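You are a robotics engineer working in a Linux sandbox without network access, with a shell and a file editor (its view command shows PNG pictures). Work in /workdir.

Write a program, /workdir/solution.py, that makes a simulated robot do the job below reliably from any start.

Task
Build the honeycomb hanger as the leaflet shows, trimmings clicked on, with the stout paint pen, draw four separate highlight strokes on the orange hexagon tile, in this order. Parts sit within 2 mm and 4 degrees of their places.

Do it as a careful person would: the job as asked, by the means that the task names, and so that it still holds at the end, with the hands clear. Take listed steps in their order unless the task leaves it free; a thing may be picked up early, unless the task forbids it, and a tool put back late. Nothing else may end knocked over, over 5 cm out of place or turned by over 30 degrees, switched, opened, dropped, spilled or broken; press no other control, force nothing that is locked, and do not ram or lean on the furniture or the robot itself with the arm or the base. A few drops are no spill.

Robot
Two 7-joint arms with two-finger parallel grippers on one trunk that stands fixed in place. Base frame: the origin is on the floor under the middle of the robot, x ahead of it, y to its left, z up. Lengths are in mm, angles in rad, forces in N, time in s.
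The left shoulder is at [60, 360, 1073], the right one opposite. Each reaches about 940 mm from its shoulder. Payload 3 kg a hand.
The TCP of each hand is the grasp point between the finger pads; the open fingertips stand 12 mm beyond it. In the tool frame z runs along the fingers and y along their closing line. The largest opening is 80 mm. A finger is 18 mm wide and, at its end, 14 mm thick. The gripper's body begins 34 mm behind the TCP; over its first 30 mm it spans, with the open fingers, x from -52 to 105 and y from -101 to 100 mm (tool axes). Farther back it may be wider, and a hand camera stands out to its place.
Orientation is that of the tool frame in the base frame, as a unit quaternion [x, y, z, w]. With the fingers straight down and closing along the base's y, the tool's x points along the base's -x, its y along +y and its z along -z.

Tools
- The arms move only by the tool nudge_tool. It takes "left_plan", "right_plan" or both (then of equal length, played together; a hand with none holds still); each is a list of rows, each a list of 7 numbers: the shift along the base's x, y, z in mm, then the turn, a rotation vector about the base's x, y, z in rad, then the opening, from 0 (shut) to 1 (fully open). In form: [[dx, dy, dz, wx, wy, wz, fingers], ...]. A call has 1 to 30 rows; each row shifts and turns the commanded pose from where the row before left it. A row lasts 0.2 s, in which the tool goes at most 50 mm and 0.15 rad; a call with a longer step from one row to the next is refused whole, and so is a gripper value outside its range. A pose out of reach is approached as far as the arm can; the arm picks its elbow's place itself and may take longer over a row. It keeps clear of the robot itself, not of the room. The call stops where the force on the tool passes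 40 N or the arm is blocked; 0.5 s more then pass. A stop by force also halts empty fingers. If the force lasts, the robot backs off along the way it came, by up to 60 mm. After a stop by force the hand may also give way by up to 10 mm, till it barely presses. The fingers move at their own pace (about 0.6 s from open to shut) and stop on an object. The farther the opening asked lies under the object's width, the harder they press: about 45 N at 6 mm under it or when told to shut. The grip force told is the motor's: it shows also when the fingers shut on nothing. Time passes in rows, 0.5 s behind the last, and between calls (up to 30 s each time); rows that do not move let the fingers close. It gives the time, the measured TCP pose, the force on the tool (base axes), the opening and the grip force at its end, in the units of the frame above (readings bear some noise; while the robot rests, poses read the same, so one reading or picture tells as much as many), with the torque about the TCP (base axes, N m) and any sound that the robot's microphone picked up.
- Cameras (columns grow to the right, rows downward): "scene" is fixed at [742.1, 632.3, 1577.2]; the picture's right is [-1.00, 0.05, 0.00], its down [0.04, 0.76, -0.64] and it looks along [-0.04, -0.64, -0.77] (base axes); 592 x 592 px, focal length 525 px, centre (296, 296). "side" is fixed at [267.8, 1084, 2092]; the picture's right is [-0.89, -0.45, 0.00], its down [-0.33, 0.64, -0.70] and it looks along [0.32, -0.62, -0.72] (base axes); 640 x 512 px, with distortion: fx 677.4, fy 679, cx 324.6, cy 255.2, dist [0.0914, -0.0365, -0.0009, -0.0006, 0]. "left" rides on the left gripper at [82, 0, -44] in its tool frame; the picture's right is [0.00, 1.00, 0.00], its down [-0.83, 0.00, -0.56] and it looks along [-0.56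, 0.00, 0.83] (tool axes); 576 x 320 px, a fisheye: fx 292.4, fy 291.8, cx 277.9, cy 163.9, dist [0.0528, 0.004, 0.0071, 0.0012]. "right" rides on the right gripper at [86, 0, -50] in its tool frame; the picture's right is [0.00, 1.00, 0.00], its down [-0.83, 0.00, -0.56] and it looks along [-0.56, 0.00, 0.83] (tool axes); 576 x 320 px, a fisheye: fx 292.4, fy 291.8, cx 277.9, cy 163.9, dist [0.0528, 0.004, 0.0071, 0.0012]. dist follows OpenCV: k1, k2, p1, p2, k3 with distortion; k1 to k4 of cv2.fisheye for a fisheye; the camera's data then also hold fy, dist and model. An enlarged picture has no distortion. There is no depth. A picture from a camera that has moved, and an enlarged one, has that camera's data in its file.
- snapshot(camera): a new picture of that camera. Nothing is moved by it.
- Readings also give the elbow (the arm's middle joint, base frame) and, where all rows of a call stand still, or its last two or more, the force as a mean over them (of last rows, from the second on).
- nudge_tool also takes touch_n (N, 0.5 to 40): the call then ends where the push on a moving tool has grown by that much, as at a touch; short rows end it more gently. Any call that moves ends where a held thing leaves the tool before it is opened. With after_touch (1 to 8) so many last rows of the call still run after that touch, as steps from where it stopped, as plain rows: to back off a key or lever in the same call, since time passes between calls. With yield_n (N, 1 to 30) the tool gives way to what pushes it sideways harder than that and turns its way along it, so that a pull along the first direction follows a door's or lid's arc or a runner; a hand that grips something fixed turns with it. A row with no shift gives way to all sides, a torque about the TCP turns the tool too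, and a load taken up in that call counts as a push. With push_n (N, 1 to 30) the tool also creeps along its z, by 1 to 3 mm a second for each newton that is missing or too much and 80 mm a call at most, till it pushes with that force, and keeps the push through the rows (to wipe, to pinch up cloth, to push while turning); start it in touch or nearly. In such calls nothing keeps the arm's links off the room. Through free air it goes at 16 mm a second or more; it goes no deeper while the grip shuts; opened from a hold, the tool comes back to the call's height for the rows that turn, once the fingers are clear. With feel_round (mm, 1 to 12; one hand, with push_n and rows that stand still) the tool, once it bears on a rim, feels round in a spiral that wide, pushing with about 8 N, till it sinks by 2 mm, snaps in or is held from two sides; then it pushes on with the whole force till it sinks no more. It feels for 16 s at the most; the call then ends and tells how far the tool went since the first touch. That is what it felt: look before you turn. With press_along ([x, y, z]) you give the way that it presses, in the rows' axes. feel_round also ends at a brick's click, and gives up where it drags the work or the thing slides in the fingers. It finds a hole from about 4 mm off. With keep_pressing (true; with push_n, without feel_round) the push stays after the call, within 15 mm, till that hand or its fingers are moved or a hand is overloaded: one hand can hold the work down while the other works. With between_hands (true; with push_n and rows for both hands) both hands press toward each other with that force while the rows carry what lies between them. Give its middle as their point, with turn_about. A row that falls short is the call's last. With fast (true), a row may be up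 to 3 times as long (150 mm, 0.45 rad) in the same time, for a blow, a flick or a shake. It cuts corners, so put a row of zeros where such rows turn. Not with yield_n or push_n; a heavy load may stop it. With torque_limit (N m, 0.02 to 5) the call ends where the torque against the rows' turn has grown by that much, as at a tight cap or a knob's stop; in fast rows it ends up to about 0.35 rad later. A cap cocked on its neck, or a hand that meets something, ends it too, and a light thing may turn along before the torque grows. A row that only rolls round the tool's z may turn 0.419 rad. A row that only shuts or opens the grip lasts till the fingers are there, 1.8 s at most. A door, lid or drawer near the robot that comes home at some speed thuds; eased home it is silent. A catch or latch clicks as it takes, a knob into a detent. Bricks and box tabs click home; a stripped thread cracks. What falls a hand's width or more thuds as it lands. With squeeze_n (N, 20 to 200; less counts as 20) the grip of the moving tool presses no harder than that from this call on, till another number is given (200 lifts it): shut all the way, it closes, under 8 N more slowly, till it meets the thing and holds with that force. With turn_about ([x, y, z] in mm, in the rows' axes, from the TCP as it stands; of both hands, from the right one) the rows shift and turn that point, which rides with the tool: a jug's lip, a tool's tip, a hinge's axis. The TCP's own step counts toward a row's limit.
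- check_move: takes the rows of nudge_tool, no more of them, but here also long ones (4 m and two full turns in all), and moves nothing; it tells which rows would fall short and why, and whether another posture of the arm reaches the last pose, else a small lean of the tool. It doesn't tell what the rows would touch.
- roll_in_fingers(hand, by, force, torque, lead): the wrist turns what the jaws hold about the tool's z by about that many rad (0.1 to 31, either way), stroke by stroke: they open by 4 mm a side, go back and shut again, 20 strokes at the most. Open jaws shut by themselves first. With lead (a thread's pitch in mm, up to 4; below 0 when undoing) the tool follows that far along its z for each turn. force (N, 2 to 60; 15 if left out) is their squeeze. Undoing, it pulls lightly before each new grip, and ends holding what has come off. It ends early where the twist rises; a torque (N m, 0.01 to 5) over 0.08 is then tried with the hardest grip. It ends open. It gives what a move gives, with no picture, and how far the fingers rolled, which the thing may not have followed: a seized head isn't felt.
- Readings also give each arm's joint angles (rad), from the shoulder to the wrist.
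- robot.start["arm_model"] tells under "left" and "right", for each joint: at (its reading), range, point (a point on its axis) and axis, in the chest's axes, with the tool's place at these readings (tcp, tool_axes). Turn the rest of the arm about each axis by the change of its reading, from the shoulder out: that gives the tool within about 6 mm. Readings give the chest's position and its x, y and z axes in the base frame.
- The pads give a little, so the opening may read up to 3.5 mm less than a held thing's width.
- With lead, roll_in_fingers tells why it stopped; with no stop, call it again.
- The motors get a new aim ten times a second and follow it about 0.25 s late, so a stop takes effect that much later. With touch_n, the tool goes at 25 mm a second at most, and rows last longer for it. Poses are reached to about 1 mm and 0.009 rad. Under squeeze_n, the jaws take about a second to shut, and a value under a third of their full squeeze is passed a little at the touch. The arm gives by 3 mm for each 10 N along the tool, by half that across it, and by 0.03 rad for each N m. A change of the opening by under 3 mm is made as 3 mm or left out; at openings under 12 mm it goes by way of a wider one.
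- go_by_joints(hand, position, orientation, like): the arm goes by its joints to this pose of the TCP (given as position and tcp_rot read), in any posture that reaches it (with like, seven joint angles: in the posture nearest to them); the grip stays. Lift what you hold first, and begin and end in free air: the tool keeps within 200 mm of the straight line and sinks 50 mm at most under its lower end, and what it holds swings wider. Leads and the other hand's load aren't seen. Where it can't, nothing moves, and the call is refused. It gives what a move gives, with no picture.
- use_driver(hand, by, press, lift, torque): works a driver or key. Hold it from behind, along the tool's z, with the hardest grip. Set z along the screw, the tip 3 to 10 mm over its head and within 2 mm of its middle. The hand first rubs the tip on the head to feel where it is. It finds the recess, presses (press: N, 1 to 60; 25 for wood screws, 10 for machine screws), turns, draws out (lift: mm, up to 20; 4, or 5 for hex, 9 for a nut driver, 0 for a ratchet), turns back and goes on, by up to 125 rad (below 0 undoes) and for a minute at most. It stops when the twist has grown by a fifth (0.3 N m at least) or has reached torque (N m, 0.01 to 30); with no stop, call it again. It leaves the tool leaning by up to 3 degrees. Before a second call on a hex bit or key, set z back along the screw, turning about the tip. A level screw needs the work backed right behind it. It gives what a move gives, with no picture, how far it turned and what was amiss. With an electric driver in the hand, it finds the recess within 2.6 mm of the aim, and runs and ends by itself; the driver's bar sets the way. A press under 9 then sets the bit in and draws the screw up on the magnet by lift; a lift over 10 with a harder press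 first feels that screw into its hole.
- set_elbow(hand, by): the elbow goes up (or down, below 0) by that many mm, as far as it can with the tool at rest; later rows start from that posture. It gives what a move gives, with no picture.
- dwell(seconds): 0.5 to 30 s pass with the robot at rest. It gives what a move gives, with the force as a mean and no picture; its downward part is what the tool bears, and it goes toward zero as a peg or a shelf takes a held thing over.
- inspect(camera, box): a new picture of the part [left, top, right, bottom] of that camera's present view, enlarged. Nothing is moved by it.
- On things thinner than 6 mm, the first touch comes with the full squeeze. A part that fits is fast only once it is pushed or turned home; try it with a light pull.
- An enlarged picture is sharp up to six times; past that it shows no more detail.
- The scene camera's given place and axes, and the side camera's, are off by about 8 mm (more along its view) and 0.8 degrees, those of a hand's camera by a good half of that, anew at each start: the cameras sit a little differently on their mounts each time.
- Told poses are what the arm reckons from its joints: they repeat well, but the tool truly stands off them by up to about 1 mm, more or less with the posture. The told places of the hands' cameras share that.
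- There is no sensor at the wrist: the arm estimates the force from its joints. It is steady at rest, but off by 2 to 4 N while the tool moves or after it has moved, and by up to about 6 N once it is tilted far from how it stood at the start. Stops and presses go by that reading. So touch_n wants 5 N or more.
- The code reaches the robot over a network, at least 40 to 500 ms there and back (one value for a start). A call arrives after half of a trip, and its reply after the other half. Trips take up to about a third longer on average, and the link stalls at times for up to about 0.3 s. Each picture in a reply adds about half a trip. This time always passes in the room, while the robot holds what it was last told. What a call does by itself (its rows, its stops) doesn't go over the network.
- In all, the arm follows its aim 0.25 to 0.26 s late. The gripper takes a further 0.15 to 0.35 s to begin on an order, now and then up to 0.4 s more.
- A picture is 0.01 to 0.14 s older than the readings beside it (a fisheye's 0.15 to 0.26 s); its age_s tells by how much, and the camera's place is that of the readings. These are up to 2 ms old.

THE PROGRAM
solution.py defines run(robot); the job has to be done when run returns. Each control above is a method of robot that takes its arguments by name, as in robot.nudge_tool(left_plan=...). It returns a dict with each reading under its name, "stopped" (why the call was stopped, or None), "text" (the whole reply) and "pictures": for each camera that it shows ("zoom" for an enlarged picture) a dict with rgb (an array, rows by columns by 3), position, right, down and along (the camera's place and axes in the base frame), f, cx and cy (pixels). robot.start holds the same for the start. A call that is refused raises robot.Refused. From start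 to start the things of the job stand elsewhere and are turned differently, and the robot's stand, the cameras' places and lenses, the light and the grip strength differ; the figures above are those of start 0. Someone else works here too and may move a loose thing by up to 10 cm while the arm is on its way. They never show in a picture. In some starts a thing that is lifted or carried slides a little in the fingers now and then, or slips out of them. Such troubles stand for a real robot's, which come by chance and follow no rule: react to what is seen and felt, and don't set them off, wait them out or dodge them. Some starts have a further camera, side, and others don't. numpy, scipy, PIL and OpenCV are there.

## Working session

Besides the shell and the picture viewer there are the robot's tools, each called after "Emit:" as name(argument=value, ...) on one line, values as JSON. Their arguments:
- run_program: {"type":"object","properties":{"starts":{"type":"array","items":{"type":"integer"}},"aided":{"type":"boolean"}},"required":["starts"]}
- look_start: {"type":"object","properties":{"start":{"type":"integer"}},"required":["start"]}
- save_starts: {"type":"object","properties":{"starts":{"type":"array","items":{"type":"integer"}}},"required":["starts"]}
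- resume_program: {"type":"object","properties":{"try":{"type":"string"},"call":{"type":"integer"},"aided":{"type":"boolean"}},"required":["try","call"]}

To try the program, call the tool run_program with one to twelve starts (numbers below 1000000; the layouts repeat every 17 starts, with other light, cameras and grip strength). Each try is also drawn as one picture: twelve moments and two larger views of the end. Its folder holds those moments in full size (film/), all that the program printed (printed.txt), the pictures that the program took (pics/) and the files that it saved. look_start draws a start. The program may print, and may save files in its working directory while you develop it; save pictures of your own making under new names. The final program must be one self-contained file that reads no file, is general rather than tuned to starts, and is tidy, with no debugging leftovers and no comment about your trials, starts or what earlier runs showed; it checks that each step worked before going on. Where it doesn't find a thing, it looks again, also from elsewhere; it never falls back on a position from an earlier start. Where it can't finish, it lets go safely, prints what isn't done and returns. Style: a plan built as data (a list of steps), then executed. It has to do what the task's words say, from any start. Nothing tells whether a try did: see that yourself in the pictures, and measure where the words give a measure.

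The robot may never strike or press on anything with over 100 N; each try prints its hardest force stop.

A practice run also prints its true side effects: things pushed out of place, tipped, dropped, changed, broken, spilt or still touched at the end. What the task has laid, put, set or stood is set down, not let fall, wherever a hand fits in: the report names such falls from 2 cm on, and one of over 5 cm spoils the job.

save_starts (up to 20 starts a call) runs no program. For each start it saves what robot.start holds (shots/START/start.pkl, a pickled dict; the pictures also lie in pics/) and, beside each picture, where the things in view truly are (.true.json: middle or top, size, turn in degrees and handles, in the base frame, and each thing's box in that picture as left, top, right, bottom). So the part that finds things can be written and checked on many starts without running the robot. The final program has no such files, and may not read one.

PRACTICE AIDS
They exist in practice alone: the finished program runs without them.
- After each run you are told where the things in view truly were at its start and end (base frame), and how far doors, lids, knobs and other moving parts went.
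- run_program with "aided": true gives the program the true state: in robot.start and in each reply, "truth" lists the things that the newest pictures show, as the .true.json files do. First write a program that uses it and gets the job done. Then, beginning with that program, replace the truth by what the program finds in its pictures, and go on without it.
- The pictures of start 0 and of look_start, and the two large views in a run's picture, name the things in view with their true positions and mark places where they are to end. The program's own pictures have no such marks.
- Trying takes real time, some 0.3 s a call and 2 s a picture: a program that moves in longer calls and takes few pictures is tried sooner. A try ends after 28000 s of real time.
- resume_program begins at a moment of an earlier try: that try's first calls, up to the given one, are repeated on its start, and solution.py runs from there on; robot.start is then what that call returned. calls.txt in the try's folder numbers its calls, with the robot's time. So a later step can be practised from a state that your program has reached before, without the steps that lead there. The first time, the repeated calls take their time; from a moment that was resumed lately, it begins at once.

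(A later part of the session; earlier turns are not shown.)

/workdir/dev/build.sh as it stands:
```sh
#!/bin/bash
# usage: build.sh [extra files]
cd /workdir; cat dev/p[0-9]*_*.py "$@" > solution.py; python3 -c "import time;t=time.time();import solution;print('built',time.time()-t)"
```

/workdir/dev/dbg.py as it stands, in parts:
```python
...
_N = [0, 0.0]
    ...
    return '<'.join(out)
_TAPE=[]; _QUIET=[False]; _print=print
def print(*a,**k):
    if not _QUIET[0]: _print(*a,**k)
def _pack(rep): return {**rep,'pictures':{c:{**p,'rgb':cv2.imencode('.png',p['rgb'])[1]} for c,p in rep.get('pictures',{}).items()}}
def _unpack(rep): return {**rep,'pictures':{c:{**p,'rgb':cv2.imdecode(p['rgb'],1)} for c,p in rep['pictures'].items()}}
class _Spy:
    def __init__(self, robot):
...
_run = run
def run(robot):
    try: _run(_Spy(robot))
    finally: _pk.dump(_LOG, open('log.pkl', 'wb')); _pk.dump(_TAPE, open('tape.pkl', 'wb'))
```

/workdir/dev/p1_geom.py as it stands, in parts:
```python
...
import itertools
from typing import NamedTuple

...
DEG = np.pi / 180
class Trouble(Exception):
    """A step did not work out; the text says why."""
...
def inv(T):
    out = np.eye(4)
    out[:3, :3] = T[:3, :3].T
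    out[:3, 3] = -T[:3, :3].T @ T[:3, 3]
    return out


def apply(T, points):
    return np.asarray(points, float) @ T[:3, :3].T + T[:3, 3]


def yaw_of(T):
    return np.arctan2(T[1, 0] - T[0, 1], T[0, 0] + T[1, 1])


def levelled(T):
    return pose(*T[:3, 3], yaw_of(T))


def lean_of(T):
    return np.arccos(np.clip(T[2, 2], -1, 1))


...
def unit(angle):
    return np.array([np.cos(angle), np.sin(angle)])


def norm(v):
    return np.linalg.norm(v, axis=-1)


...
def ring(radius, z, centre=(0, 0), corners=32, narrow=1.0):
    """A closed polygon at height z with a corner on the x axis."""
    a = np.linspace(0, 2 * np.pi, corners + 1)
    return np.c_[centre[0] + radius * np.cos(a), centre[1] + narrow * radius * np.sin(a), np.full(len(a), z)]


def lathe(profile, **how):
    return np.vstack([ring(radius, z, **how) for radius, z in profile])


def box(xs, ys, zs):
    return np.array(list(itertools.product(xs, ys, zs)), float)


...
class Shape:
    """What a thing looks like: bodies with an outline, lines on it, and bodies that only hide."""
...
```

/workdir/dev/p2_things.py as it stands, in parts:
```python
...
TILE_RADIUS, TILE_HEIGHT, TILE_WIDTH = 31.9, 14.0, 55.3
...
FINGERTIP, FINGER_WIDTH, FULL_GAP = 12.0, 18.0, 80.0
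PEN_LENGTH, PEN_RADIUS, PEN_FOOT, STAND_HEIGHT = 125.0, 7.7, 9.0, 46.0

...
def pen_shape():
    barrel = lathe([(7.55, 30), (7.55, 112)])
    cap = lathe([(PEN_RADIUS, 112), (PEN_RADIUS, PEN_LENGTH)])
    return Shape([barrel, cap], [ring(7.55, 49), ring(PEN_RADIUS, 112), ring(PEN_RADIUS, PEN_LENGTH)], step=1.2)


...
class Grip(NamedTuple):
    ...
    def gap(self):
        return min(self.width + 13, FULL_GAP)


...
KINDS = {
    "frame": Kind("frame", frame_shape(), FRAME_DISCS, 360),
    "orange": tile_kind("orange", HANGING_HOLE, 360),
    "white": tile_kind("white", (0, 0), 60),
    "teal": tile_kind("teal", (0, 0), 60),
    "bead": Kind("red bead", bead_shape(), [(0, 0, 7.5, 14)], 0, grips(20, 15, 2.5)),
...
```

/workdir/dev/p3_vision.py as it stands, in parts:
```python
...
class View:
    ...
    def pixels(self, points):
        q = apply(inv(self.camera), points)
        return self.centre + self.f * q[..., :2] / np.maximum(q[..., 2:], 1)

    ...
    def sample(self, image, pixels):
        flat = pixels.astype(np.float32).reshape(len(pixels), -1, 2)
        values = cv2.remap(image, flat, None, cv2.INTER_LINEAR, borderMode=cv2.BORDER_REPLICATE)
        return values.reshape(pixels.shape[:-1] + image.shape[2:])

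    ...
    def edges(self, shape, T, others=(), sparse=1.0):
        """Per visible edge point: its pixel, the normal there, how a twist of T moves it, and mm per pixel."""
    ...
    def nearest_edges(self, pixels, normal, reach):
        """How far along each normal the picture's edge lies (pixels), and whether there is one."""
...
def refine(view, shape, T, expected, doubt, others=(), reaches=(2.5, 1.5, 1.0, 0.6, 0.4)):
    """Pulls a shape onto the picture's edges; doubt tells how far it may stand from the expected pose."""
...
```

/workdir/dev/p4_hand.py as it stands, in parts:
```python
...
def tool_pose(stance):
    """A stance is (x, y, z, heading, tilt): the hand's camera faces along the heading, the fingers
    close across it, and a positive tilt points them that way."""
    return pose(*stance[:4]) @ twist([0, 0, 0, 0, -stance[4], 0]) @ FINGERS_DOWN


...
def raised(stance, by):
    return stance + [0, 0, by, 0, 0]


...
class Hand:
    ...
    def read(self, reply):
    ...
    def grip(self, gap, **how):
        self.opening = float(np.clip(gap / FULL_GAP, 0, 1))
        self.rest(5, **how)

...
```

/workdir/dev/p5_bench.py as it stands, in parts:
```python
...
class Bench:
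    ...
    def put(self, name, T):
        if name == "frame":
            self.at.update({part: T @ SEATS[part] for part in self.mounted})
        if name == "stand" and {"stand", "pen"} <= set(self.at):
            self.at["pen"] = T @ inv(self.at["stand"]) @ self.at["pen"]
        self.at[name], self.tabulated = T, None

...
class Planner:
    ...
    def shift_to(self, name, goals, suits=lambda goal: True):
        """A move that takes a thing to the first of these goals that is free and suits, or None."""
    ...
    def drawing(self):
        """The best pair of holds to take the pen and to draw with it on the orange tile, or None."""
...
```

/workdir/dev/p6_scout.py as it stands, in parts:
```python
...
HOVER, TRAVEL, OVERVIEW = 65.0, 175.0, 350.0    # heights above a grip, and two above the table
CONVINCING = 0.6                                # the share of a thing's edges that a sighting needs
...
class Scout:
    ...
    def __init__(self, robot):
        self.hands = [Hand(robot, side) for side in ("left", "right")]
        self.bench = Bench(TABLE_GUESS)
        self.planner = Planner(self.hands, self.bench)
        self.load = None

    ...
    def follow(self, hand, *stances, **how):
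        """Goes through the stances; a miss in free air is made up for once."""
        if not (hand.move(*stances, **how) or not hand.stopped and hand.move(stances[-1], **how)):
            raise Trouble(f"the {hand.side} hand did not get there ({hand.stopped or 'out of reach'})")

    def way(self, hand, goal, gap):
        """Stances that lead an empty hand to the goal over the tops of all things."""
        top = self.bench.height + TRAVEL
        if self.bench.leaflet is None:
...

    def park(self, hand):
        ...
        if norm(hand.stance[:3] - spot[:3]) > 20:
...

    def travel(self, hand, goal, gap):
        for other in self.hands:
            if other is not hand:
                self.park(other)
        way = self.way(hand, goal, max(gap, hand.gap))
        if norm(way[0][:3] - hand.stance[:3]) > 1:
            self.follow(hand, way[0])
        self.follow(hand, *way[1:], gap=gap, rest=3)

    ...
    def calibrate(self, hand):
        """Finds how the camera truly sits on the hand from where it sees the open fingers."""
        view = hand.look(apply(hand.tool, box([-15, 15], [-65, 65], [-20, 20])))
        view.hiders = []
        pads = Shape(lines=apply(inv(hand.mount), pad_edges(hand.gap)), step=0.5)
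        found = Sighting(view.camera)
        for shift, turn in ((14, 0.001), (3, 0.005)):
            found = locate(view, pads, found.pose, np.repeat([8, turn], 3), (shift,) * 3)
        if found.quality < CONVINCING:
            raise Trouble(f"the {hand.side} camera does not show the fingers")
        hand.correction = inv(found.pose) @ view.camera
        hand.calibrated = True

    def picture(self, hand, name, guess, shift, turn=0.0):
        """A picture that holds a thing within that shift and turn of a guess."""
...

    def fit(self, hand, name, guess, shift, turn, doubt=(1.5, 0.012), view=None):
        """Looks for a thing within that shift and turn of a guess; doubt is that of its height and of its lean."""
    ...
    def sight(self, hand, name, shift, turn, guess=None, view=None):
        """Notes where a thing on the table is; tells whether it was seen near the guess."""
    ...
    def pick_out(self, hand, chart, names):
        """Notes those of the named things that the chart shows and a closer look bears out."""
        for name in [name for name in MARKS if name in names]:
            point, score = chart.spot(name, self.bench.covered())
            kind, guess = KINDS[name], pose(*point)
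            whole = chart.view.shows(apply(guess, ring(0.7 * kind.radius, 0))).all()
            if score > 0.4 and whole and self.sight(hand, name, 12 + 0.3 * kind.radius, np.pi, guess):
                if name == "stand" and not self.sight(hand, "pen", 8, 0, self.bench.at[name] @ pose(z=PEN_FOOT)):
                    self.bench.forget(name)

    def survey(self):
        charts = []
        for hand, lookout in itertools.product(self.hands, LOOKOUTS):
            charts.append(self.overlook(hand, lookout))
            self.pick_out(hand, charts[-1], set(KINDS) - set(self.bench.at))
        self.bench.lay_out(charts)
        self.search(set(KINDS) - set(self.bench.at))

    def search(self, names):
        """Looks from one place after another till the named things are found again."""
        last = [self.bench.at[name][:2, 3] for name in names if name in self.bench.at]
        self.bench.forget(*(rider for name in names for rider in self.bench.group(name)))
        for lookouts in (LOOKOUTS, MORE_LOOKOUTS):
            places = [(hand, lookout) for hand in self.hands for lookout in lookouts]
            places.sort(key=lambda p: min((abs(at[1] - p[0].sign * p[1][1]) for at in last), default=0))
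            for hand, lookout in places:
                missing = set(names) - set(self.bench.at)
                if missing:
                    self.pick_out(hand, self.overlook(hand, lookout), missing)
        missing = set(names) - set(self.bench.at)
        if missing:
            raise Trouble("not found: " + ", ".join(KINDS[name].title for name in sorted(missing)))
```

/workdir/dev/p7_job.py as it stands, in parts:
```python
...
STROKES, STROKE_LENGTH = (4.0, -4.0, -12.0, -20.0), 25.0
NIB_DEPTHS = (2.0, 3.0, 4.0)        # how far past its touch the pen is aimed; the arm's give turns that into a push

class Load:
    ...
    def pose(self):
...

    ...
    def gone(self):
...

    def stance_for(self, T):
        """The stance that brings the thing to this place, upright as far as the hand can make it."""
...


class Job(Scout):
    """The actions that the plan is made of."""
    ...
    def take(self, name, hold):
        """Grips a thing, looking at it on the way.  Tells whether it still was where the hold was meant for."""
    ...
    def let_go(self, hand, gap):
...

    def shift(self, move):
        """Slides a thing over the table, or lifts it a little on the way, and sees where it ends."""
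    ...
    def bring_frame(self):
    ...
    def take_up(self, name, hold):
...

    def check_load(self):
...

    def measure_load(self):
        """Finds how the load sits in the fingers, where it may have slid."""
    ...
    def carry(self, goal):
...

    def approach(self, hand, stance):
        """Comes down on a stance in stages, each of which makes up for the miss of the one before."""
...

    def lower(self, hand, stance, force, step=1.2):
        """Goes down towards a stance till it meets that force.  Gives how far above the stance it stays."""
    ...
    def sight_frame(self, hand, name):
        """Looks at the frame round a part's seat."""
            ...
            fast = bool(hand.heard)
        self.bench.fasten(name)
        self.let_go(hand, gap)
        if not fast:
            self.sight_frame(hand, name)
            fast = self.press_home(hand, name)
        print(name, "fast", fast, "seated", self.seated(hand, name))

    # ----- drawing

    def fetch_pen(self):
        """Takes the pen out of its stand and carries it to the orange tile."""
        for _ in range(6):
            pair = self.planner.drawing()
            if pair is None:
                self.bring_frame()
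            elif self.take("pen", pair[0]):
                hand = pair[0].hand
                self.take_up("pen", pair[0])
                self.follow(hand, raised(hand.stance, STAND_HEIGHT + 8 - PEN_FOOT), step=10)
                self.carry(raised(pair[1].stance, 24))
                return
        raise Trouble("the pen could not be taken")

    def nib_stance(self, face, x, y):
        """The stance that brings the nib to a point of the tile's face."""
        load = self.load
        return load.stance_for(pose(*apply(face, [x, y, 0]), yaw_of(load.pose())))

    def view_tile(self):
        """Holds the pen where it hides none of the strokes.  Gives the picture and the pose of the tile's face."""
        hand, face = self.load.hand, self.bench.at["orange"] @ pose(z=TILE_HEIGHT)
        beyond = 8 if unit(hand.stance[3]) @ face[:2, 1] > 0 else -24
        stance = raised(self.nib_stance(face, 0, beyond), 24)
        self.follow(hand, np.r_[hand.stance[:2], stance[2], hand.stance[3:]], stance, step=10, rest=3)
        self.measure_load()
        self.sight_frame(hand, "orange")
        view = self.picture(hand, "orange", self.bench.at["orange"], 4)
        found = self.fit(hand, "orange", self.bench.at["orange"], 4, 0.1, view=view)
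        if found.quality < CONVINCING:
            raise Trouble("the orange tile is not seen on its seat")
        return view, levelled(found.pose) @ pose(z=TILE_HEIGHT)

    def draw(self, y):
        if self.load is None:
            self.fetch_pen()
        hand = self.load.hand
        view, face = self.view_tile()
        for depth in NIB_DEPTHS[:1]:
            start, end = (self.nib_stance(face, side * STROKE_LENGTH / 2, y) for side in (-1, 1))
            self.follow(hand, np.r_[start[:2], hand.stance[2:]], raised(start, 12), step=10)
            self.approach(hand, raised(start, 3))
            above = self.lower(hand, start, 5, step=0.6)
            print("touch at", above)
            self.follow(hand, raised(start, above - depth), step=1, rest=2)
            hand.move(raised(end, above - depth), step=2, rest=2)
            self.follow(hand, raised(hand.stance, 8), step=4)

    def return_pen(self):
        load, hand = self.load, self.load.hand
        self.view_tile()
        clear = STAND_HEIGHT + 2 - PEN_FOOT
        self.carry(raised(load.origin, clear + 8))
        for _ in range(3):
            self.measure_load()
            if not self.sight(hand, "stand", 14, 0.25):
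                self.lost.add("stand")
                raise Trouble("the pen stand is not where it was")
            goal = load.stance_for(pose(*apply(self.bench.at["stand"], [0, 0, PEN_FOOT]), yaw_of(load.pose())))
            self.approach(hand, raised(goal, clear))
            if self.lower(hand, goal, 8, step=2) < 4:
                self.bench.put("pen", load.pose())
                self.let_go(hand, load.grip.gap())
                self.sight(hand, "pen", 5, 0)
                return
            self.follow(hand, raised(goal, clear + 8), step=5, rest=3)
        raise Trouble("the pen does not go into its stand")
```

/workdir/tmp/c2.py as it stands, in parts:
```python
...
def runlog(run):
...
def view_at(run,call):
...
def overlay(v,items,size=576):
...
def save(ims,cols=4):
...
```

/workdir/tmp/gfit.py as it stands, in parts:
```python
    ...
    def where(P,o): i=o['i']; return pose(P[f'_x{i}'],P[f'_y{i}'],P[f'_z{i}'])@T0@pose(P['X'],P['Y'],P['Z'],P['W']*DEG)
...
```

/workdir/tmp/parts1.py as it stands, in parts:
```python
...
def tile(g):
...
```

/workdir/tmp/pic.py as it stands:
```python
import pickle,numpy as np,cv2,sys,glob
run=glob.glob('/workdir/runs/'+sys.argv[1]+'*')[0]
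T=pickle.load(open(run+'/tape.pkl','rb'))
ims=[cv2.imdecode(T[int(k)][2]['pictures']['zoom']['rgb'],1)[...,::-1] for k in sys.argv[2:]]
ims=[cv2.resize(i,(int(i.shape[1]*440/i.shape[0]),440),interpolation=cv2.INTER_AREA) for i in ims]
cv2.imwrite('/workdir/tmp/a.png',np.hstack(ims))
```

Emit:
run_program(starts=[42], aided=true)

```text
start 42: the program ran to its end; ended at 465 s after 294 calls; force stops 0; side effects: none; picture: runs/025_start42/film.png
truly, at the start (base frame, mm): honeycomb frame middle [837.0, -68.0, 753.0], turned -85.0 degrees; teal hexagon tile middle [665.0, -336.0, 747.0], turned -167.0 degrees; orange hexagon tile middle [752.0, 301.0, 747.0], turned -167.0 degrees; white hexagon tile middle [757.0, 184.0, 747.0], turned 153.0 degrees; red bead middle [585.0, 132.0, 747.0], turned 169.0 degrees; small sunflower middle [612.0, -90.0, 747.0], turned 113.0 degrees; gingham bow middle [774.0, -496.0, 748.0], turned -57.0 degrees; resin bee middle [658.0, 19.0, 747.0], turned -129.0 degrees; stout paint pen middle [772.0, -358.0, 811.0], turned -102.0 degrees; pen stand middle [771.0, -359.0, 763.0], turned -102.0 degrees
truly, at the end (base frame, mm): honeycomb frame middle [701.0, -15.0, 753.0], turned -84.0 degrees; teal hexagon tile middle [675.0, 41.0, 753.0], turned -144.0 degrees; orange hexagon tile middle [648.0, -21.0, 753.0], turned -84.0 degrees; white hexagon tile middle [689.0, -76.0, 753.0], turned 157.0 degrees; red bead middle [670.0, -18.0, 767.0], turned 165.0 degrees; small sunflower middle [688.0, -76.0, 768.0], turned 131.0 degrees; gingham bow middle [714.0, -13.0, 768.0], turned -84.0 degrees; resin bee middle [675.0, 42.0, 768.0], turned -84.0 degrees; stout paint pen middle [772.0, -359.0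, 811.0], turned -102.0 degrees; pen stand middle [771.0, -359.0, 763.0], turned -102.0 degrees
raw<run<run r 14r  -> [629.8 -37.  863.5] [6.2 0.1] gap 15.6 35 F [0.2 3.4 6.3]  
#278 t438 draw<run<run r 3r  -> [629.9 -37.9 868.3] [ 6.2 -0. ] gap 15.6 35 F [ 0.3  2.1 -0.5]  
#279 t439 draw<run<run r 1r  -> [629.3 -37.2 870.9] [ 6.2 -0.1] gap 15.6 35 F [ 0.3  2.4 -0.1]  
#280 t441 view_tile<return_pen<run r 7r  -> [655.2 -21.5 887.4] [6.2 0.2] gap 15.6 35 F [0.8 1.6 0.6]  
#281 L94 measure_load<view_tile<return_pen r pen q0.64 n239 [654.8 -20.  783.4] yaw-53.9 lean0.8 d0.1 err(fwd,left,up) [-1.13  1.13 -0.56] 0.0 0.1s
#281 L94 measure_load<view_tile<return_pen r pen q0.64 n239 [654.8 -20.  783.4] yaw-53.9 lean0.8 d0.1 err(fwd,left,up) [-1.12  1.11 -0.56] 0.0 0.1s
#282 L95 sight<sight_frame<view_tile r frame q0.85 n336 [681.2 -17.4 740. ] yaw-83.7 lean0.3 d0.9 err(fwd,left,up) [-0.64 -0.3  -0.01] 0.3 0.2s
#283 L96 view_tile<return_pen<run r orange q1.00 n208 [647.5 -21.7 745.8] yaw-83.6 lean0.1 d0.6 err(fwd,left,up) [-0.62 -0.63 -0.19] 0.4 0.1s
#284 t448 carry<return_pen<run r 25r  -> [ 771.2 -357.8  899.4] [48.5 -0.1] gap 15.6 35 F [-0.1  3.1  1.5]  
#285 L97 measure_load<return_pen<run r pen q0.67 n239 [ 770.3 -358.2  795.4] yaw-11.5 lean0.5 d1.2 err(fwd,left,up) [-1.33 -0.26 -0.59] 0.0 0.1s
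#285 L97 measure_load<return_pen<run r pen q0.66 n239 [ 770.3 -358.2  795.4] yaw-11.5 lean0.5 d1.2 err(fwd,left,up) [-1.32 -0.27 -0.6 ] 0.0 0.1s
#286 L98 sight<return_pen<run r stand q0.96 n277 [ 770.9 -359.1  740. ] yaw-11.6 lean0.3 d0.3 err(fwd,left,up) [-0.13 -0.05  0.  ] 0.4 0.1s
#287 t450 approach<_approach<return_pen r 2r  -> [ 771.8 -359.4  898.4] [48.5  0.4] gap 15.6 35 F [0.7 2.1 0.4]  
#288 t451 approach<_approach<return_pen r 4r  -> [ 771.2 -359.7  895.5] [48.5  0.6] gap 15.6 35 F [-0.2  2.   1.4]  
#289 t452 approach<_approach<return_pen r 4r  -> [ 770.8 -359.6  891.1] [48.5  0.4] gap 15.6 34 F [1.  2.5 2.8]  
   approach miss [-0.4  -0.25 -0.9 ] [0.   0.05] held [  0.68   0.34 104.  ]
#290 t458 lower<return_pen<run r 24r {'touch_n': 8} -> [ 771.2 -359.1  852.7] [48.5  0.4] gap 15.6 35 F [2.5 1.7 2.8] TOUCH 
#291 t460 grip<let_go<return_pen r 5r  -> [ 771.2 -359.1  852.7] [48.5  0.4] gap 28.8 0 F [2.6 1.4 2.7]  
#292 t462 let_go<return_pen<run r 6r  -> [ 771.  -359.5  917.9] [48.5  0.2] gap 28.8 0 F [-0.1  2.2  0.2]  
#293 L99 sight<return_pen<run r pen q0.85 n271 [ 771.7 -358.9  749.3] yaw-11.5 lean0.2 d0.7 err(fwd,left,up) [-0.16  0.27  0.27] 0.0 0.1s
#294 t465 park<run<run r 12r  -> [ 449.8 -399.8 1049.4] [ 0.1 -0. ] gap 28.8 0 F [ 1.2  2.4 -0.6]
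```

```bash
cd /workdir; grep -E "fast|touch at" runs/025_start42/printed.txt | paste -sd' '; grep -E " draw<|lower<draw" runs/025_start42/printed.txt | cut -c1-130 | head -24; python3 tmp/pic.py 025 $(grep "view_tile<[a-z_]*<run r orange" runs/025_start42/printed.txt | sed 's/^#\([0-9]*\).*/\1/' | sed -n '1p;3p;5p' | paste -sd' ')
```

```text
orange fast True seated True white fast True seated True teal fast True seated True bead fast True seated True sunflower fast True seated True bee fast True seated True bow fast True seated True touch at -0.030571554263019607 touch at -0.506681247908773 touch at 0.23833708922154528 touch at -0.25331935523854554
#232 t372 draw<run<run r 4r  -> [650.7  -8.9 875.1] [6.  0.1] gap 15.6 35 F [-0.5  1.2  2.8]  
#236 t378 lower<draw<run r 17r {'touch_n': 5} -> [650.6  -8.2 863.8] [6.  0.1] gap 15.6 35 F [2.6 1.5 2.5] TOUCH 
#237 t380 draw<run<run r 4r  -> [650.7  -8.1 863.7] [6. 0.] gap 15.6 35 F [3.4 1.7 6.6]  
#238 t383 draw<run<run r 14r  -> [653.  -31.7 863.8] [6.1 0. ] gap 15.6 35 F [0.2 6.1 6.6]  
#239 t385 draw<run<run r 3r  -> [652.3 -33.6 868.3] [ 6.4 -0. ] gap 15.6 35 F [ 0.1  1.8 -0.1]  
#240 t386 draw<run<run r 2r  -> [653.3 -30.7 871.8] [ 5.8 -0. ] gap 15.6 35 F [1.4 0.9 1.2]  
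#245 t390 draw<run<run r 4r  -> [642.2 -10.5 875.6] [ 6.  -0.1] gap 15.6 35 F [0.5 1.8 2.7]  
#249 t396 lower<draw<run r 16r {'touch_n': 5} -> [642.6  -9.8 863.6] [5.8 0.4] gap 15.6 34 F [0.8 0.5 2.8] TOUCH 
#250 t398 draw<run<run r 4r  -> [642.7  -9.5 863.6] [5.8 0.1] gap 15.6 35 F [-0.1  3.7  5.3]  
#251 t401 draw<run<run r 14r  -> [645.8 -34.6 863.6] [ 6.1 -0.2] gap 15.6 35 F [-0.1  6.  10.4]  
#252 t402 draw<run<run r 3r  -> [644.9 -36.2 866.8] [ 6.  -0.1] gap 15.6 35 F [ 0.6  2.1 -1.9]  
#253 t403 draw<run<run r 2r  -> [645.8 -34.5 871.9] [ 6.  -0.3] gap 15.6 34 F [1.5 0.7 1.1]  
#258 t408 draw<run<run r 5r  -> [634.2 -12.2 876. ] [5.8 0.5] gap 15.6 35 F [-1.5  2.1  0.7]  
#262 t414 lower<draw<run r 16r {'touch_n': 5} -> [634.6 -11.4 863.9] [ 5.8 -0.1] gap 15.6 34 F [1.3 1.5 3.2] TOUCH 
#263 t416 draw<run<run r 4r  -> [634.9 -11.9 863.9] [6.4 0.2] gap 15.6 34 F [-0.3  1.3  7.1]  
#264 t419 draw<run<run r 14r  -> [637.5 -34.6 863.5] [6.1 0.3] gap 15.6 34 F [-1.2  6.  10.7]  
#265 t420 draw<run<run r 3r  -> [636.7 -36.4 866.6] [ 5.6 -0. ] gap 15.6 35 F [0.7 0.2 1.7]  
#266 t421 draw<run<run r 2r  -> [637.5 -34.5 872.5] [6.1 0.6] gap 15.6 34 F [0.8 2.1 0.9]  
#271 t426 draw<run<run r 5r  -> [626.6 -13.2 876. ] [6.1 0. ] gap 15.6 35 F [0.9 2.  3. ]  
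#275 t432 lower<draw<run r 17r {'touch_n': 5} -> [627.4 -13.1 863.7] [6.1 0.5] gap 15.6 35 F [0.6 2.1 1.7] TOUCH 
#276 t434 draw<run<run r 4r  -> [627.3 -13.  863.6] [6.1 0.3] gap 15.6 34 F [0.9 2.7 4.9]  
#277 t437 draw<run<run r 14r  -> [629.8 -37.  863.5] [6.2 0.1] gap 15.6 35 F [0.2 3.4 6.3]  
#278 t438 draw<run<run r 3r  -> [629.9 -37.9 868.3] [ 6.2 -0. ] gap 15.6 35 F [ 0.3  2.1 -0.5]  
#279 t439 draw<run<run r 1r  -> [629.3 -37.2 870.9] [ 6.2 -0.1] gap 15.6 35 F [ 0.3  2.4 -0.1]  
```

View /workdir/tmp/a.png

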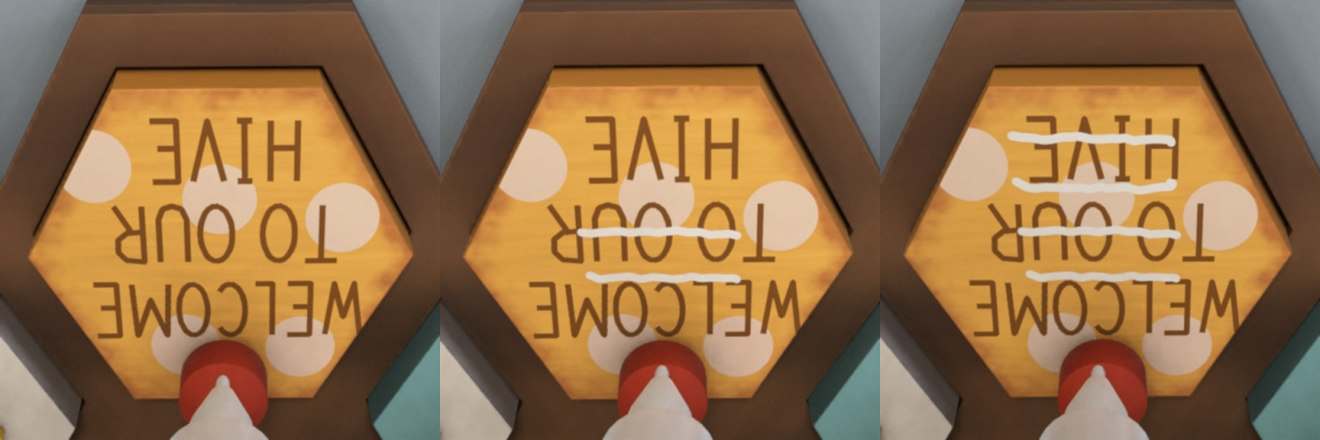

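```bash
cd /workdir/tmp; grep " pen q" ../runs/025_start42/printed.txt | cut -c1-75 | head -8; cat > pn.py <<'E'
from c2 import *
ims=[]
L,_=runlog('025')
calls=[e['call'] for e in L if e.get('name')=='pen']
for call in (calls[1],calls[2],calls[4],285):
    v,e=view_at('025',call); ims.append(overlay(v,[(KINDS['pen'].shape,e['pose'])],576))
save(ims,2)
E
python3 pn.py
```

```text
#20 L13 sight<pick_out<survey r pen q0.88 n275 [ 770.5 -358.3  749.9] yaw-1
#220 L79 sight<take<fetch_pen r pen q0.86 n270 [ 771.5 -359.1  748.8] yaw-1
#223 L80 sight<take<fetch_pen r pen q0.80 n271 [ 771.4 -359.1  748.5] yaw-1
#225 L81 measure_load<take_up<fetch_pen r pen q0.73 n207 [ 771.3 -358.9  74
#225 L81 measure_load<take_up<fetch_pen r pen q0.74 n208 [ 771.3 -358.9  74
#229 L82 measure_load<view_tile<draw r pen q0.59 n238 [656.3 -19.7 784.3] y
#229 L82 measure_load<view_tile<draw r pen q0.63 n238 [656.3 -20.  784.3] y
#242 L85 measure_load<view_tile<draw r pen q0.58 n238 [655.5 -18.8 784.5] y
```

View /workdir/tmp/a.png

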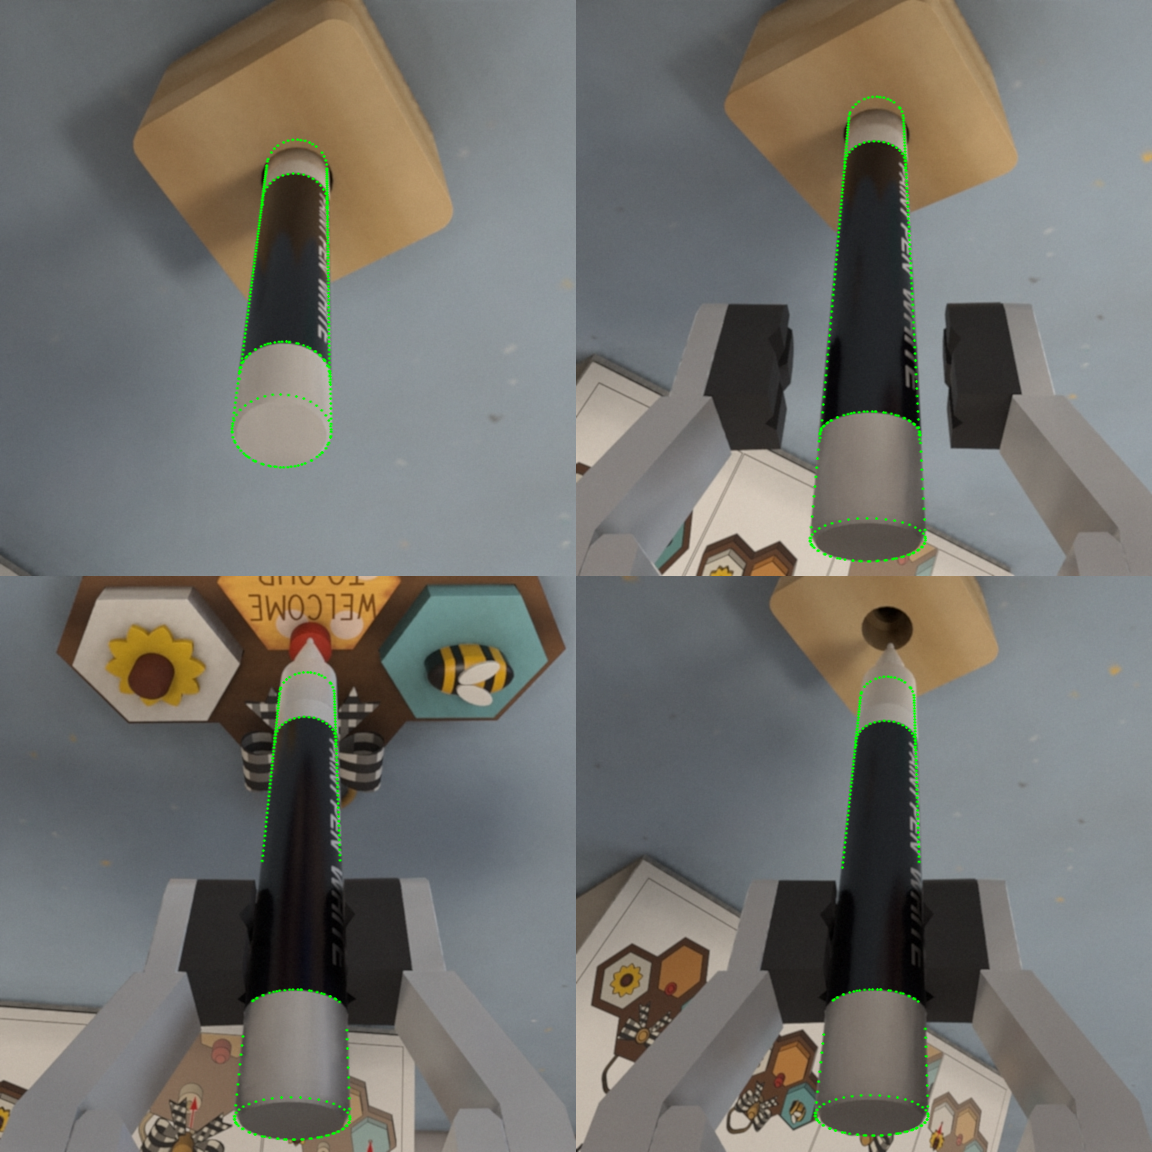

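```bash
cd /workdir/tmp; cat > pn.py <<'E'
from c2 import *
L,_=runlog('025')
es=[e for e in L if e.get('name')=='pen']
V=[view_at('025',e['call']) for e in (es[1],es[2],es[4],es[6],es[-2],es[-1])]
P=dict(rn=.8,zn=1,rc=3.8,zc=12,rs=7.3,zs=23,rb=7.55,zb=49,zk=112,rk=7.7,zt=124,rt=7.0,L=125)
def mk(P):
    p=type('P',(),P)
    return Shape([lathe([(.3,0),(p.rn,p.zn),(p.rc,p.zc)]),lathe([(p.rc,p.zc),(p.rs,p.zs),(p.rb,p.zb),(p.rb,p.zk)]),lathe([(p.rk,p.zk),(p.rk,p.zt),(p.rt,p.L)])],[ring(p.rb,p.zb),ring(p.rk,p.zk),ring(p.rt,p.L)],step=1.2)
def oth(e): return [(KINDS['stand'].shape,e['at']['stand'])]
def cost(P,poses,refit=False):
    s=mk(P); c=0
    for k,(v,e) in enumerate(V):
        if refit: poses[k]=refine(v,s,poses[k],e['pose'],np.array([3,3,.05,.04,.04,.001]),oth(e),(1,.6,.4)).pose
        px,n,m,sc=v.edges(s,poses[k],oth(e)); o,f=v.nearest_edges(px,n,4); o=o*sc
        c+=np.mean(np.where(f,np.minimum(o**2,.3),.3))
    return c/len(V)
poses=[e['pose'] for v,e in V]
for it,st in enumerate((1,1,.5,.5,.25,.25)):
    best=cost(P,poses,True)
    for k in P:
        d=st*(.25 if k[0]=='r' else .8)
        for sg in (1,-1):
            while True:
                Q={**P,k:P[k]+sg*d}
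                if Q['zt']>=Q['L'] or Q['zn']<=0: break
                c=cost(Q,poses)
                if c<best-1e-5: best,P=c,Q
                else: break
print(best,{k:round(x,2) for k,x in P.items()})
s=mk(P); ims=[]
for k,(v,e) in enumerate(V):
    g=refine(v,s,poses[k],e['pose'],np.array([3,3,1,.04,.04,.001]),oth(e)); print(round(g.quality,2),(inv(e['tool'])@g.pose)[:3,3],g.pose[:3,3]-e['truth'][:3,3],lean_of(g.pose)/DEG)
    if k in(2,4): ims.append(cv2.resize(overlay(v,[(s,g.pose)],576)[:,170:420],None,fx=1.6,fy=1.6))
save(ims,2)
E
python3 pn.py
```

```text
0.037135648938789206 {'rn': 0.68, 'zn': 1, 'rc': 3.8, 'zc': 12.0, 'rs': 7.92, 'zs': 24.2, 'rb': 7.67, 'zb': 49.2, 'zk': 112, 'rk': 7.95, 'zt': 124, 'rt': 7.0, 'L': 125}
0.92 [  0.21  -2.07 169.92] [-1.02 -1.09 -0.21] 0.21751225084280748
0.94 [  0.43   0.6  104.1 ] [-1.   -1.03 -0.39] 0.1293773069548563
0.87 [  0.68   0.44 103.82] [-1.22  0.39 -0.42] 0.33808587593694484
0.92 [  0.87   1.32 103.75] [-1.24  0.4   0.26] 1.0369698840505022
0.91 [  0.94   0.81 103.75] [-1.22 -1.05 -0.35] 0.7357514921869933
0.95 [  0.23  -1.26 168.25] [-0.9   0.03  0.64] 0.21377923131162432
```

View /workdir/tmp/a.png

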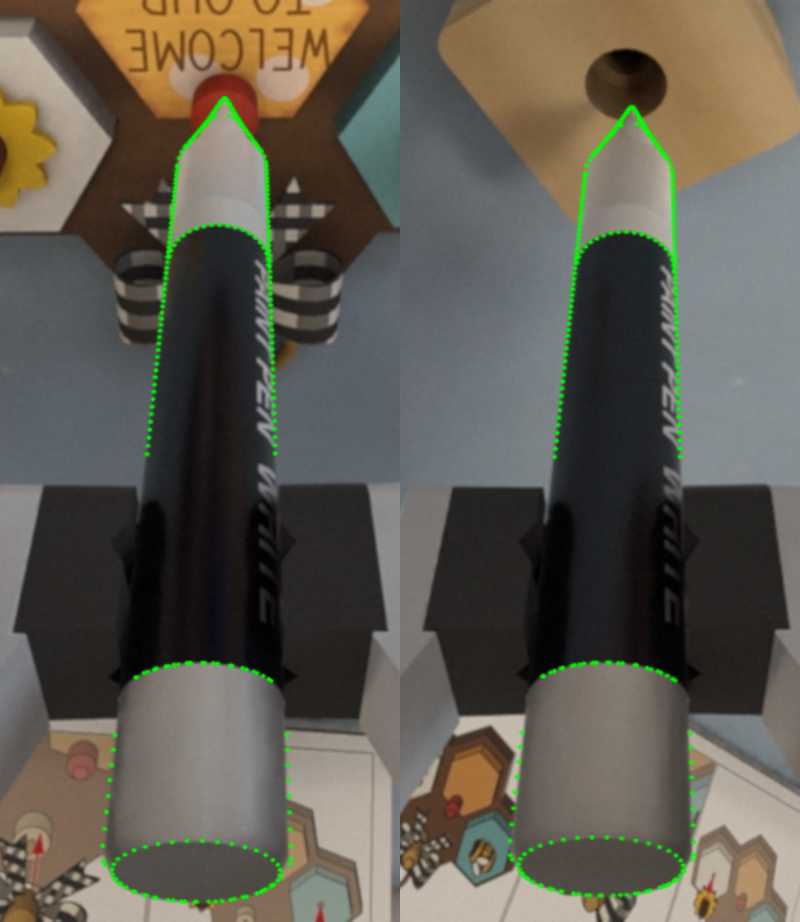

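```bash
cd /workdir; python3 - <<'E'
def sub(f,a,b,n=1):
    s=open(f).read(); assert s.count(a)>=1,(f,a); open(f,'w').write(s.replace(a,b) if n==0 else s.replace(a,b,n))
sub('dev/p2_things.py','''    barrel = lathe([(7.55, 30), (7.55, 112)])
    cap = lathe([(PEN_RADIUS, 112), (PEN_RADIUS, PEN_LENGTH)])
    return Shape([barrel, cap], [ring(7.55, 49), ring(PEN_RADIUS, 112), ring(PEN_RADIUS, PEN_LENGTH)], step=1.2)''',
'''    barrel = lathe([(0.35, 0), (PEN_RADIUS, 24), (7.7, 49), (7.7, 112)])
    cap = lathe([(PEN_RADIUS, 112), (PEN_RADIUS, PEN_LENGTH - 1), (7, PEN_LENGTH)])
    return Shape([barrel, cap], [ring(7.7, 49.2), ring(PEN_RADIUS, 112), ring(7, PEN_LENGTH)], step=1.2)''')
sub('dev/p2_things.py','125.0, 7.7, 9.0','125.0, 7.9, 9.0')
s=open('dev/p7_job.py').read()
a=s.index('    # ----- drawing')
s=s[:a]+'''    # ----- drawing

    def fetch_pen(self):
        """Takes the pen out of its stand and carries it to the orange tile."""
        for _ in range(6):
            pair = self.planner.drawing()
            if pair is None:
                self.bring_frame()
            elif self.take("pen", pair[0]):
                hand = pair[0].hand
                self.take_up("pen", pair[0])
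                self.follow(hand, raised(hand.stance, STAND_HEIGHT + 8 - PEN_FOOT), step=10)
                self.carry(raised(pair[1].stance, 24))
                self.view_tile()
                return
        raise Trouble("the pen could not be taken")

    def nib_stance(self, x, y):
        """The stance that brings the nib to a point of the orange tile's face."""
        point = apply(self.bench.at["orange"], [x, y, TILE_HEIGHT])
        return self.load.stance_for(pose(*point, yaw_of(self.load.pose())))

    def view_tile(self):
        """Holds the pen where it hides none of the strokes, and looks at it and at the orange tile."""
        hand = self.load.hand
        stance = raised(self.nib_stance(0, 8 if unit(hand.stance[3]) @ self.bench.at["orange"][:2, 1] > 0 else -24), 24)
        self.follow(hand, np.r_[hand.stance[:2], stance[2], hand.stance[3:]], stance, step=10, rest=3)
        self.measure_load()
        self.sight_frame(hand, "orange")
        view = self.picture(hand, "orange", self.bench.at["orange"], 4)
        found = self.fit(hand, "orange", self.bench.at["orange"], 4, 0.1, view=view)
        if found.quality < CONVINCING:
            raise Trouble("the orange tile is not seen on its seat")
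        self.bench.put("orange", levelled(found.pose))
        return view

    def painted(self, view, y):
        """The share of a stroke's length along which the tile shows white."""
        strip = box(np.linspace(-0.38, 0.38, 40) * STROKE_LENGTH, y + np.linspace(-2.5, 2.5, 21), [TILE_HEIGHT])
        rgb = view.sample(view.rgb, view.pixels(apply(self.bench.at["orange"], strip).reshape(40, 21, 3)))
        return np.mean(np.any(rgb[..., 2] > 0.55 * rgb[..., 0], axis=1))

    def draw(self, y):
        if self.load is None:
            self.fetch_pen()
        hand = self.load.hand
        for depth in NIB_DEPTHS:
            start, end = (self.nib_stance(side * STROKE_LENGTH / 2, y) for side in (-1, 1))
            self.follow(hand, np.r_[start[:2], hand.stance[2:]], raised(start, 12), step=10)
            self.approach(hand, raised(start, 3))
            touch = self.lower(hand, start, 5, step=0.6)
            if abs(touch) > 2.5:
                self.view_tile()
                continue
            hand.move(raised(start, touch - depth), raised(start, touch - depth), raised(end, touch - depth),
                      raised(end, touch - depth), raised(end, touch + 8), step=1.5)
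            self.check_load()
            share = self.painted(self.view_tile(), y)
            print("painted", y, share, "touch", touch)
            if share > 0.8:
                return
        raise Trouble("the pen leaves no stroke")

    def return_pen(self):
        if self.load is None:
            return
        load, hand = self.load, self.load.hand
        clear = STAND_HEIGHT + 2 - PEN_FOOT
        for _ in range(5):
            foot = apply(self.bench.at["stand"], [0, 0, PEN_FOOT])
            self.carry(raised(load.origin + np.r_[foot - (tool_pose(load.origin) @ load.held)[:3, 3], 0, 0], clear + 8))
            self.measure_load()
            if not self.sight(hand, "stand", 14, 0.25):
                self.search({"stand"})
                continue
            goal = load.stance_for(pose(*apply(self.bench.at["stand"], [0, 0, PEN_FOOT]), yaw_of(load.pose())))
            self.approach(hand, raised(goal, clear))
            if self.lower(hand, goal, 8, step=2) < 5:
                self.bench.put("pen", load.pose())
                self.let_go(hand, load.grip.gap())
                if self.sight(hand, "pen", 5, 0):
                    return
                self.lost.add("stand")
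                raise Trouble("the pen is not seen in its stand")
            self.follow(hand, raised(goal, clear + 8), step=5, rest=3)
        raise Trouble("the pen does not go into its stand")

    def restore_stand(self):
        """Slides the pen's stand back to where it stood, if it had to make way."""
        home = self.stand_home
        for _ in range(4):
            if home is None or norm(self.bench.at["stand"][:2, 3] - home[:2, 3]) < 20:
                return
            goals = [pose(x, y) @ home for x, y, _ in sorted(box(range(-15, 16, 15), range(-15, 16, 15), [0]), key=norm)]
            move = self.planner.shift_to("stand", goals)
            if move is None:
                break
            self.shift(move)
        raise Trouble("the pen stand could not be put back")

    # ----- troubles

    def set_down(self):
        """Puts the load back where it came from."""
        load, hand = self.load, self.load.hand
        if load.name == "pen":
            return self.return_pen()
        self.carry(raised(load.origin, 15))
        self.lower(hand, load.origin, 8, step=2)
        self.bench.put(load.name, levelled(load.pose()))
        self.lost.add(load.name)
        self.let_go(hand, load.grip.gap())

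    def clear_hands(self):
        """Leaves both hands empty and well above the table."""
        if self.load and self.load.gone():
            self.bench.put(self.load.name, levelled(self.load.pose()))
            self.lost.add(self.load.name)
            self.load = None
        elif self.load:
            self.set_down()
        for hand in self.hands:
            if hand.stance[2] < self.bench.height + TRAVEL - 5:
                self.follow(hand, raised(hand.stance, self.bench.height + TRAVEL - hand.stance[2]), step=15)

    def attempt(self, step):
        """Does a step.  After a trouble it clears the hands, finds again what may have moved, and tries anew."""
        for tried in range(TRIES):
            try:
                if tried:
                    self.clear_hands()
                    self.search(self.lost)
                    self.lost = set()
                step.action(self, *step.arguments)
                return True
            except (Trouble, self.robot.Refused) as trouble:
                print(f"{step.text}: {trouble}")
        return False

    def withdraw(self):
        self.clear_hands()
        for hand in self.hands:
            self.park(hand)


# --------------------------------------------------------------------------- the plan

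class Step(NamedTuple):
    text: str
    action: Callable
    arguments: tuple = ()


TRIES = 5
PLAN = [
    Step("take the hands out of the view", Job.withdraw),
    Step("find the parts", Job.survey),
    Step("bring the frame within reach", Job.bring_frame),
    *(Step(f"lay the {KINDS[name].title} into the frame", Job.mount, (name,)) for name in ("orange", "white", "teal")),
    *(Step(f"click the {KINDS[name].title} on", Job.mount, (name,)) for name in ("bead", "sunflower", "bee", "bow")),
    *(Step(f"draw stroke {k}", Job.draw, (y,)) for k, y in enumerate(STROKES, 1)),
    Step("put the pen back", Job.return_pen),
    Step("put the pen stand back", Job.restore_stand),
]
LEAVE = Step("let go and clear the hands", Job.withdraw)


def run(robot):
    job = Job(robot)
    left = list(itertools.dropwhile(job.attempt, PLAN))
    if not job.attempt(LEAVE):
        left.append(LEAVE)
    print("not done: " + "; ".join(step.text for step in left) if left else "done")
'''
open('dev/p7_job.py','w').write(s)
sub('dev/p7_job.py','NIB_DEPTHS = (2.0, 3.0, 4.0)     ','NIB_DEPTHS = (1.6, 2.4, 3.2, 3.2)')
sub('dev/p1_geom.py','import NamedTuple','import Callable, NamedTuple')
sub('dev/p6_scout.py','''        self.hands = [Hand''','''        self.robot = robot
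        self.hands = [Hand''')
sub('dev/p6_scout.py','''        self.follow(hand, *way[1:], gap=gap, rest=3)''','''        self.follow(hand, *way[1:], gap=None if self.load else gap, rest=3)''')
sub('dev/p6_scout.py','''        if found.quality < CONVINCING:
            return False
        self.bench.put''','''        if found.quality < CONVINCING or lean_of(found.pose) > 6 * DEG:
            return False
        self.bench.put''')
sub('dev/p6_scout.py','''                if name == "stand" and not self.sight(hand, "pen", 8, 0, self.bench.at[name] @ pose(z=PEN_FOOT)):''','''                foot = self.bench.at[name] @ pose(z=PEN_FOOT)
                if name == "stand" and not self.load and not self.sight(hand, "pen", 8, 0, foot):''')
sub('dev/p6_scout.py','''            places = [(hand, lookout) for hand in self.hands for''','''            places = [(hand, lookout) for hand in ([self.load.hand] if self.load else self.hands) for''')
sub('dev/p6_scout.py','''        self.search(set(KINDS) - set(self.bench.at))''','''        self.search(set(KINDS) - {"pen"} - set(self.bench.at))''')
E
cat >> dev/dbg.py <<'E'
E
python3 - <<'E'
s=open('/workdir/dev/dbg.py').read()
s=s.replace("""    try: _run(_Spy(robot))
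    finally: _pk""","""    try: _run(_Spy(robot))
    finally:
        for l in _NOTES[-14:]: _print(l[:150].ljust(150 if len(_NOTES)<9 else 100))
        _print(' '*max(0,1500-sum(151 for l in _NOTES[-14:])))
        _pk""")
s=s.replace("""    if not _QUIET[0]: _print(*a,**k)""","""    if not str(a[0]).startswith(('#','   ','painted')) and not (len(a)>4 and a[1]=='fast' and a[2] and a[4]): _NOTES.append(f'@{_N[0]} '+' '.join(map(str,a)))
    if not _QUIET[0]: _print(*a,**k)""").replace("_TAPE=[];","_NOTES=[]; _TAPE=[];")
open('/workdir/dev/dbg.py','w').write(s)
E
dev/build.sh dev/dbg.py
```

```text
built 0.40601396560668945
```

```bash
cd /workdir; python3 - <<'E'
s=open('/workdir/dev/dbg.py').read()
a=s.index("def print(*a,**k):"); b=s.index("def _pack")
s=s[:a]+'''_OUT=[]
def print(*a,**k):
    line=' '.join(map(str,a)); _OUT.append(line)
    if not _QUIET[0] and not line.startswith(('#','   ','painted')) and not line.endswith('fast True seated True'): _print(f'@{_N[0]}',line[:170])
'''+s[b:]
a=s.index("        for l in _NOTES"); b=s.index("        _pk.dump(_LOG")
s=s[:a]+"        open('debug.txt','w').write('\\n'.join(_OUT)+'\\n')\n"+s[b:]
s=s.replace("_NOTES=[]; ","")
open('/workdir/dev/dbg.py','w').write(s)
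E
dev/build.sh dev/dbg.py
```

```text
built 0.4238266944885254
```

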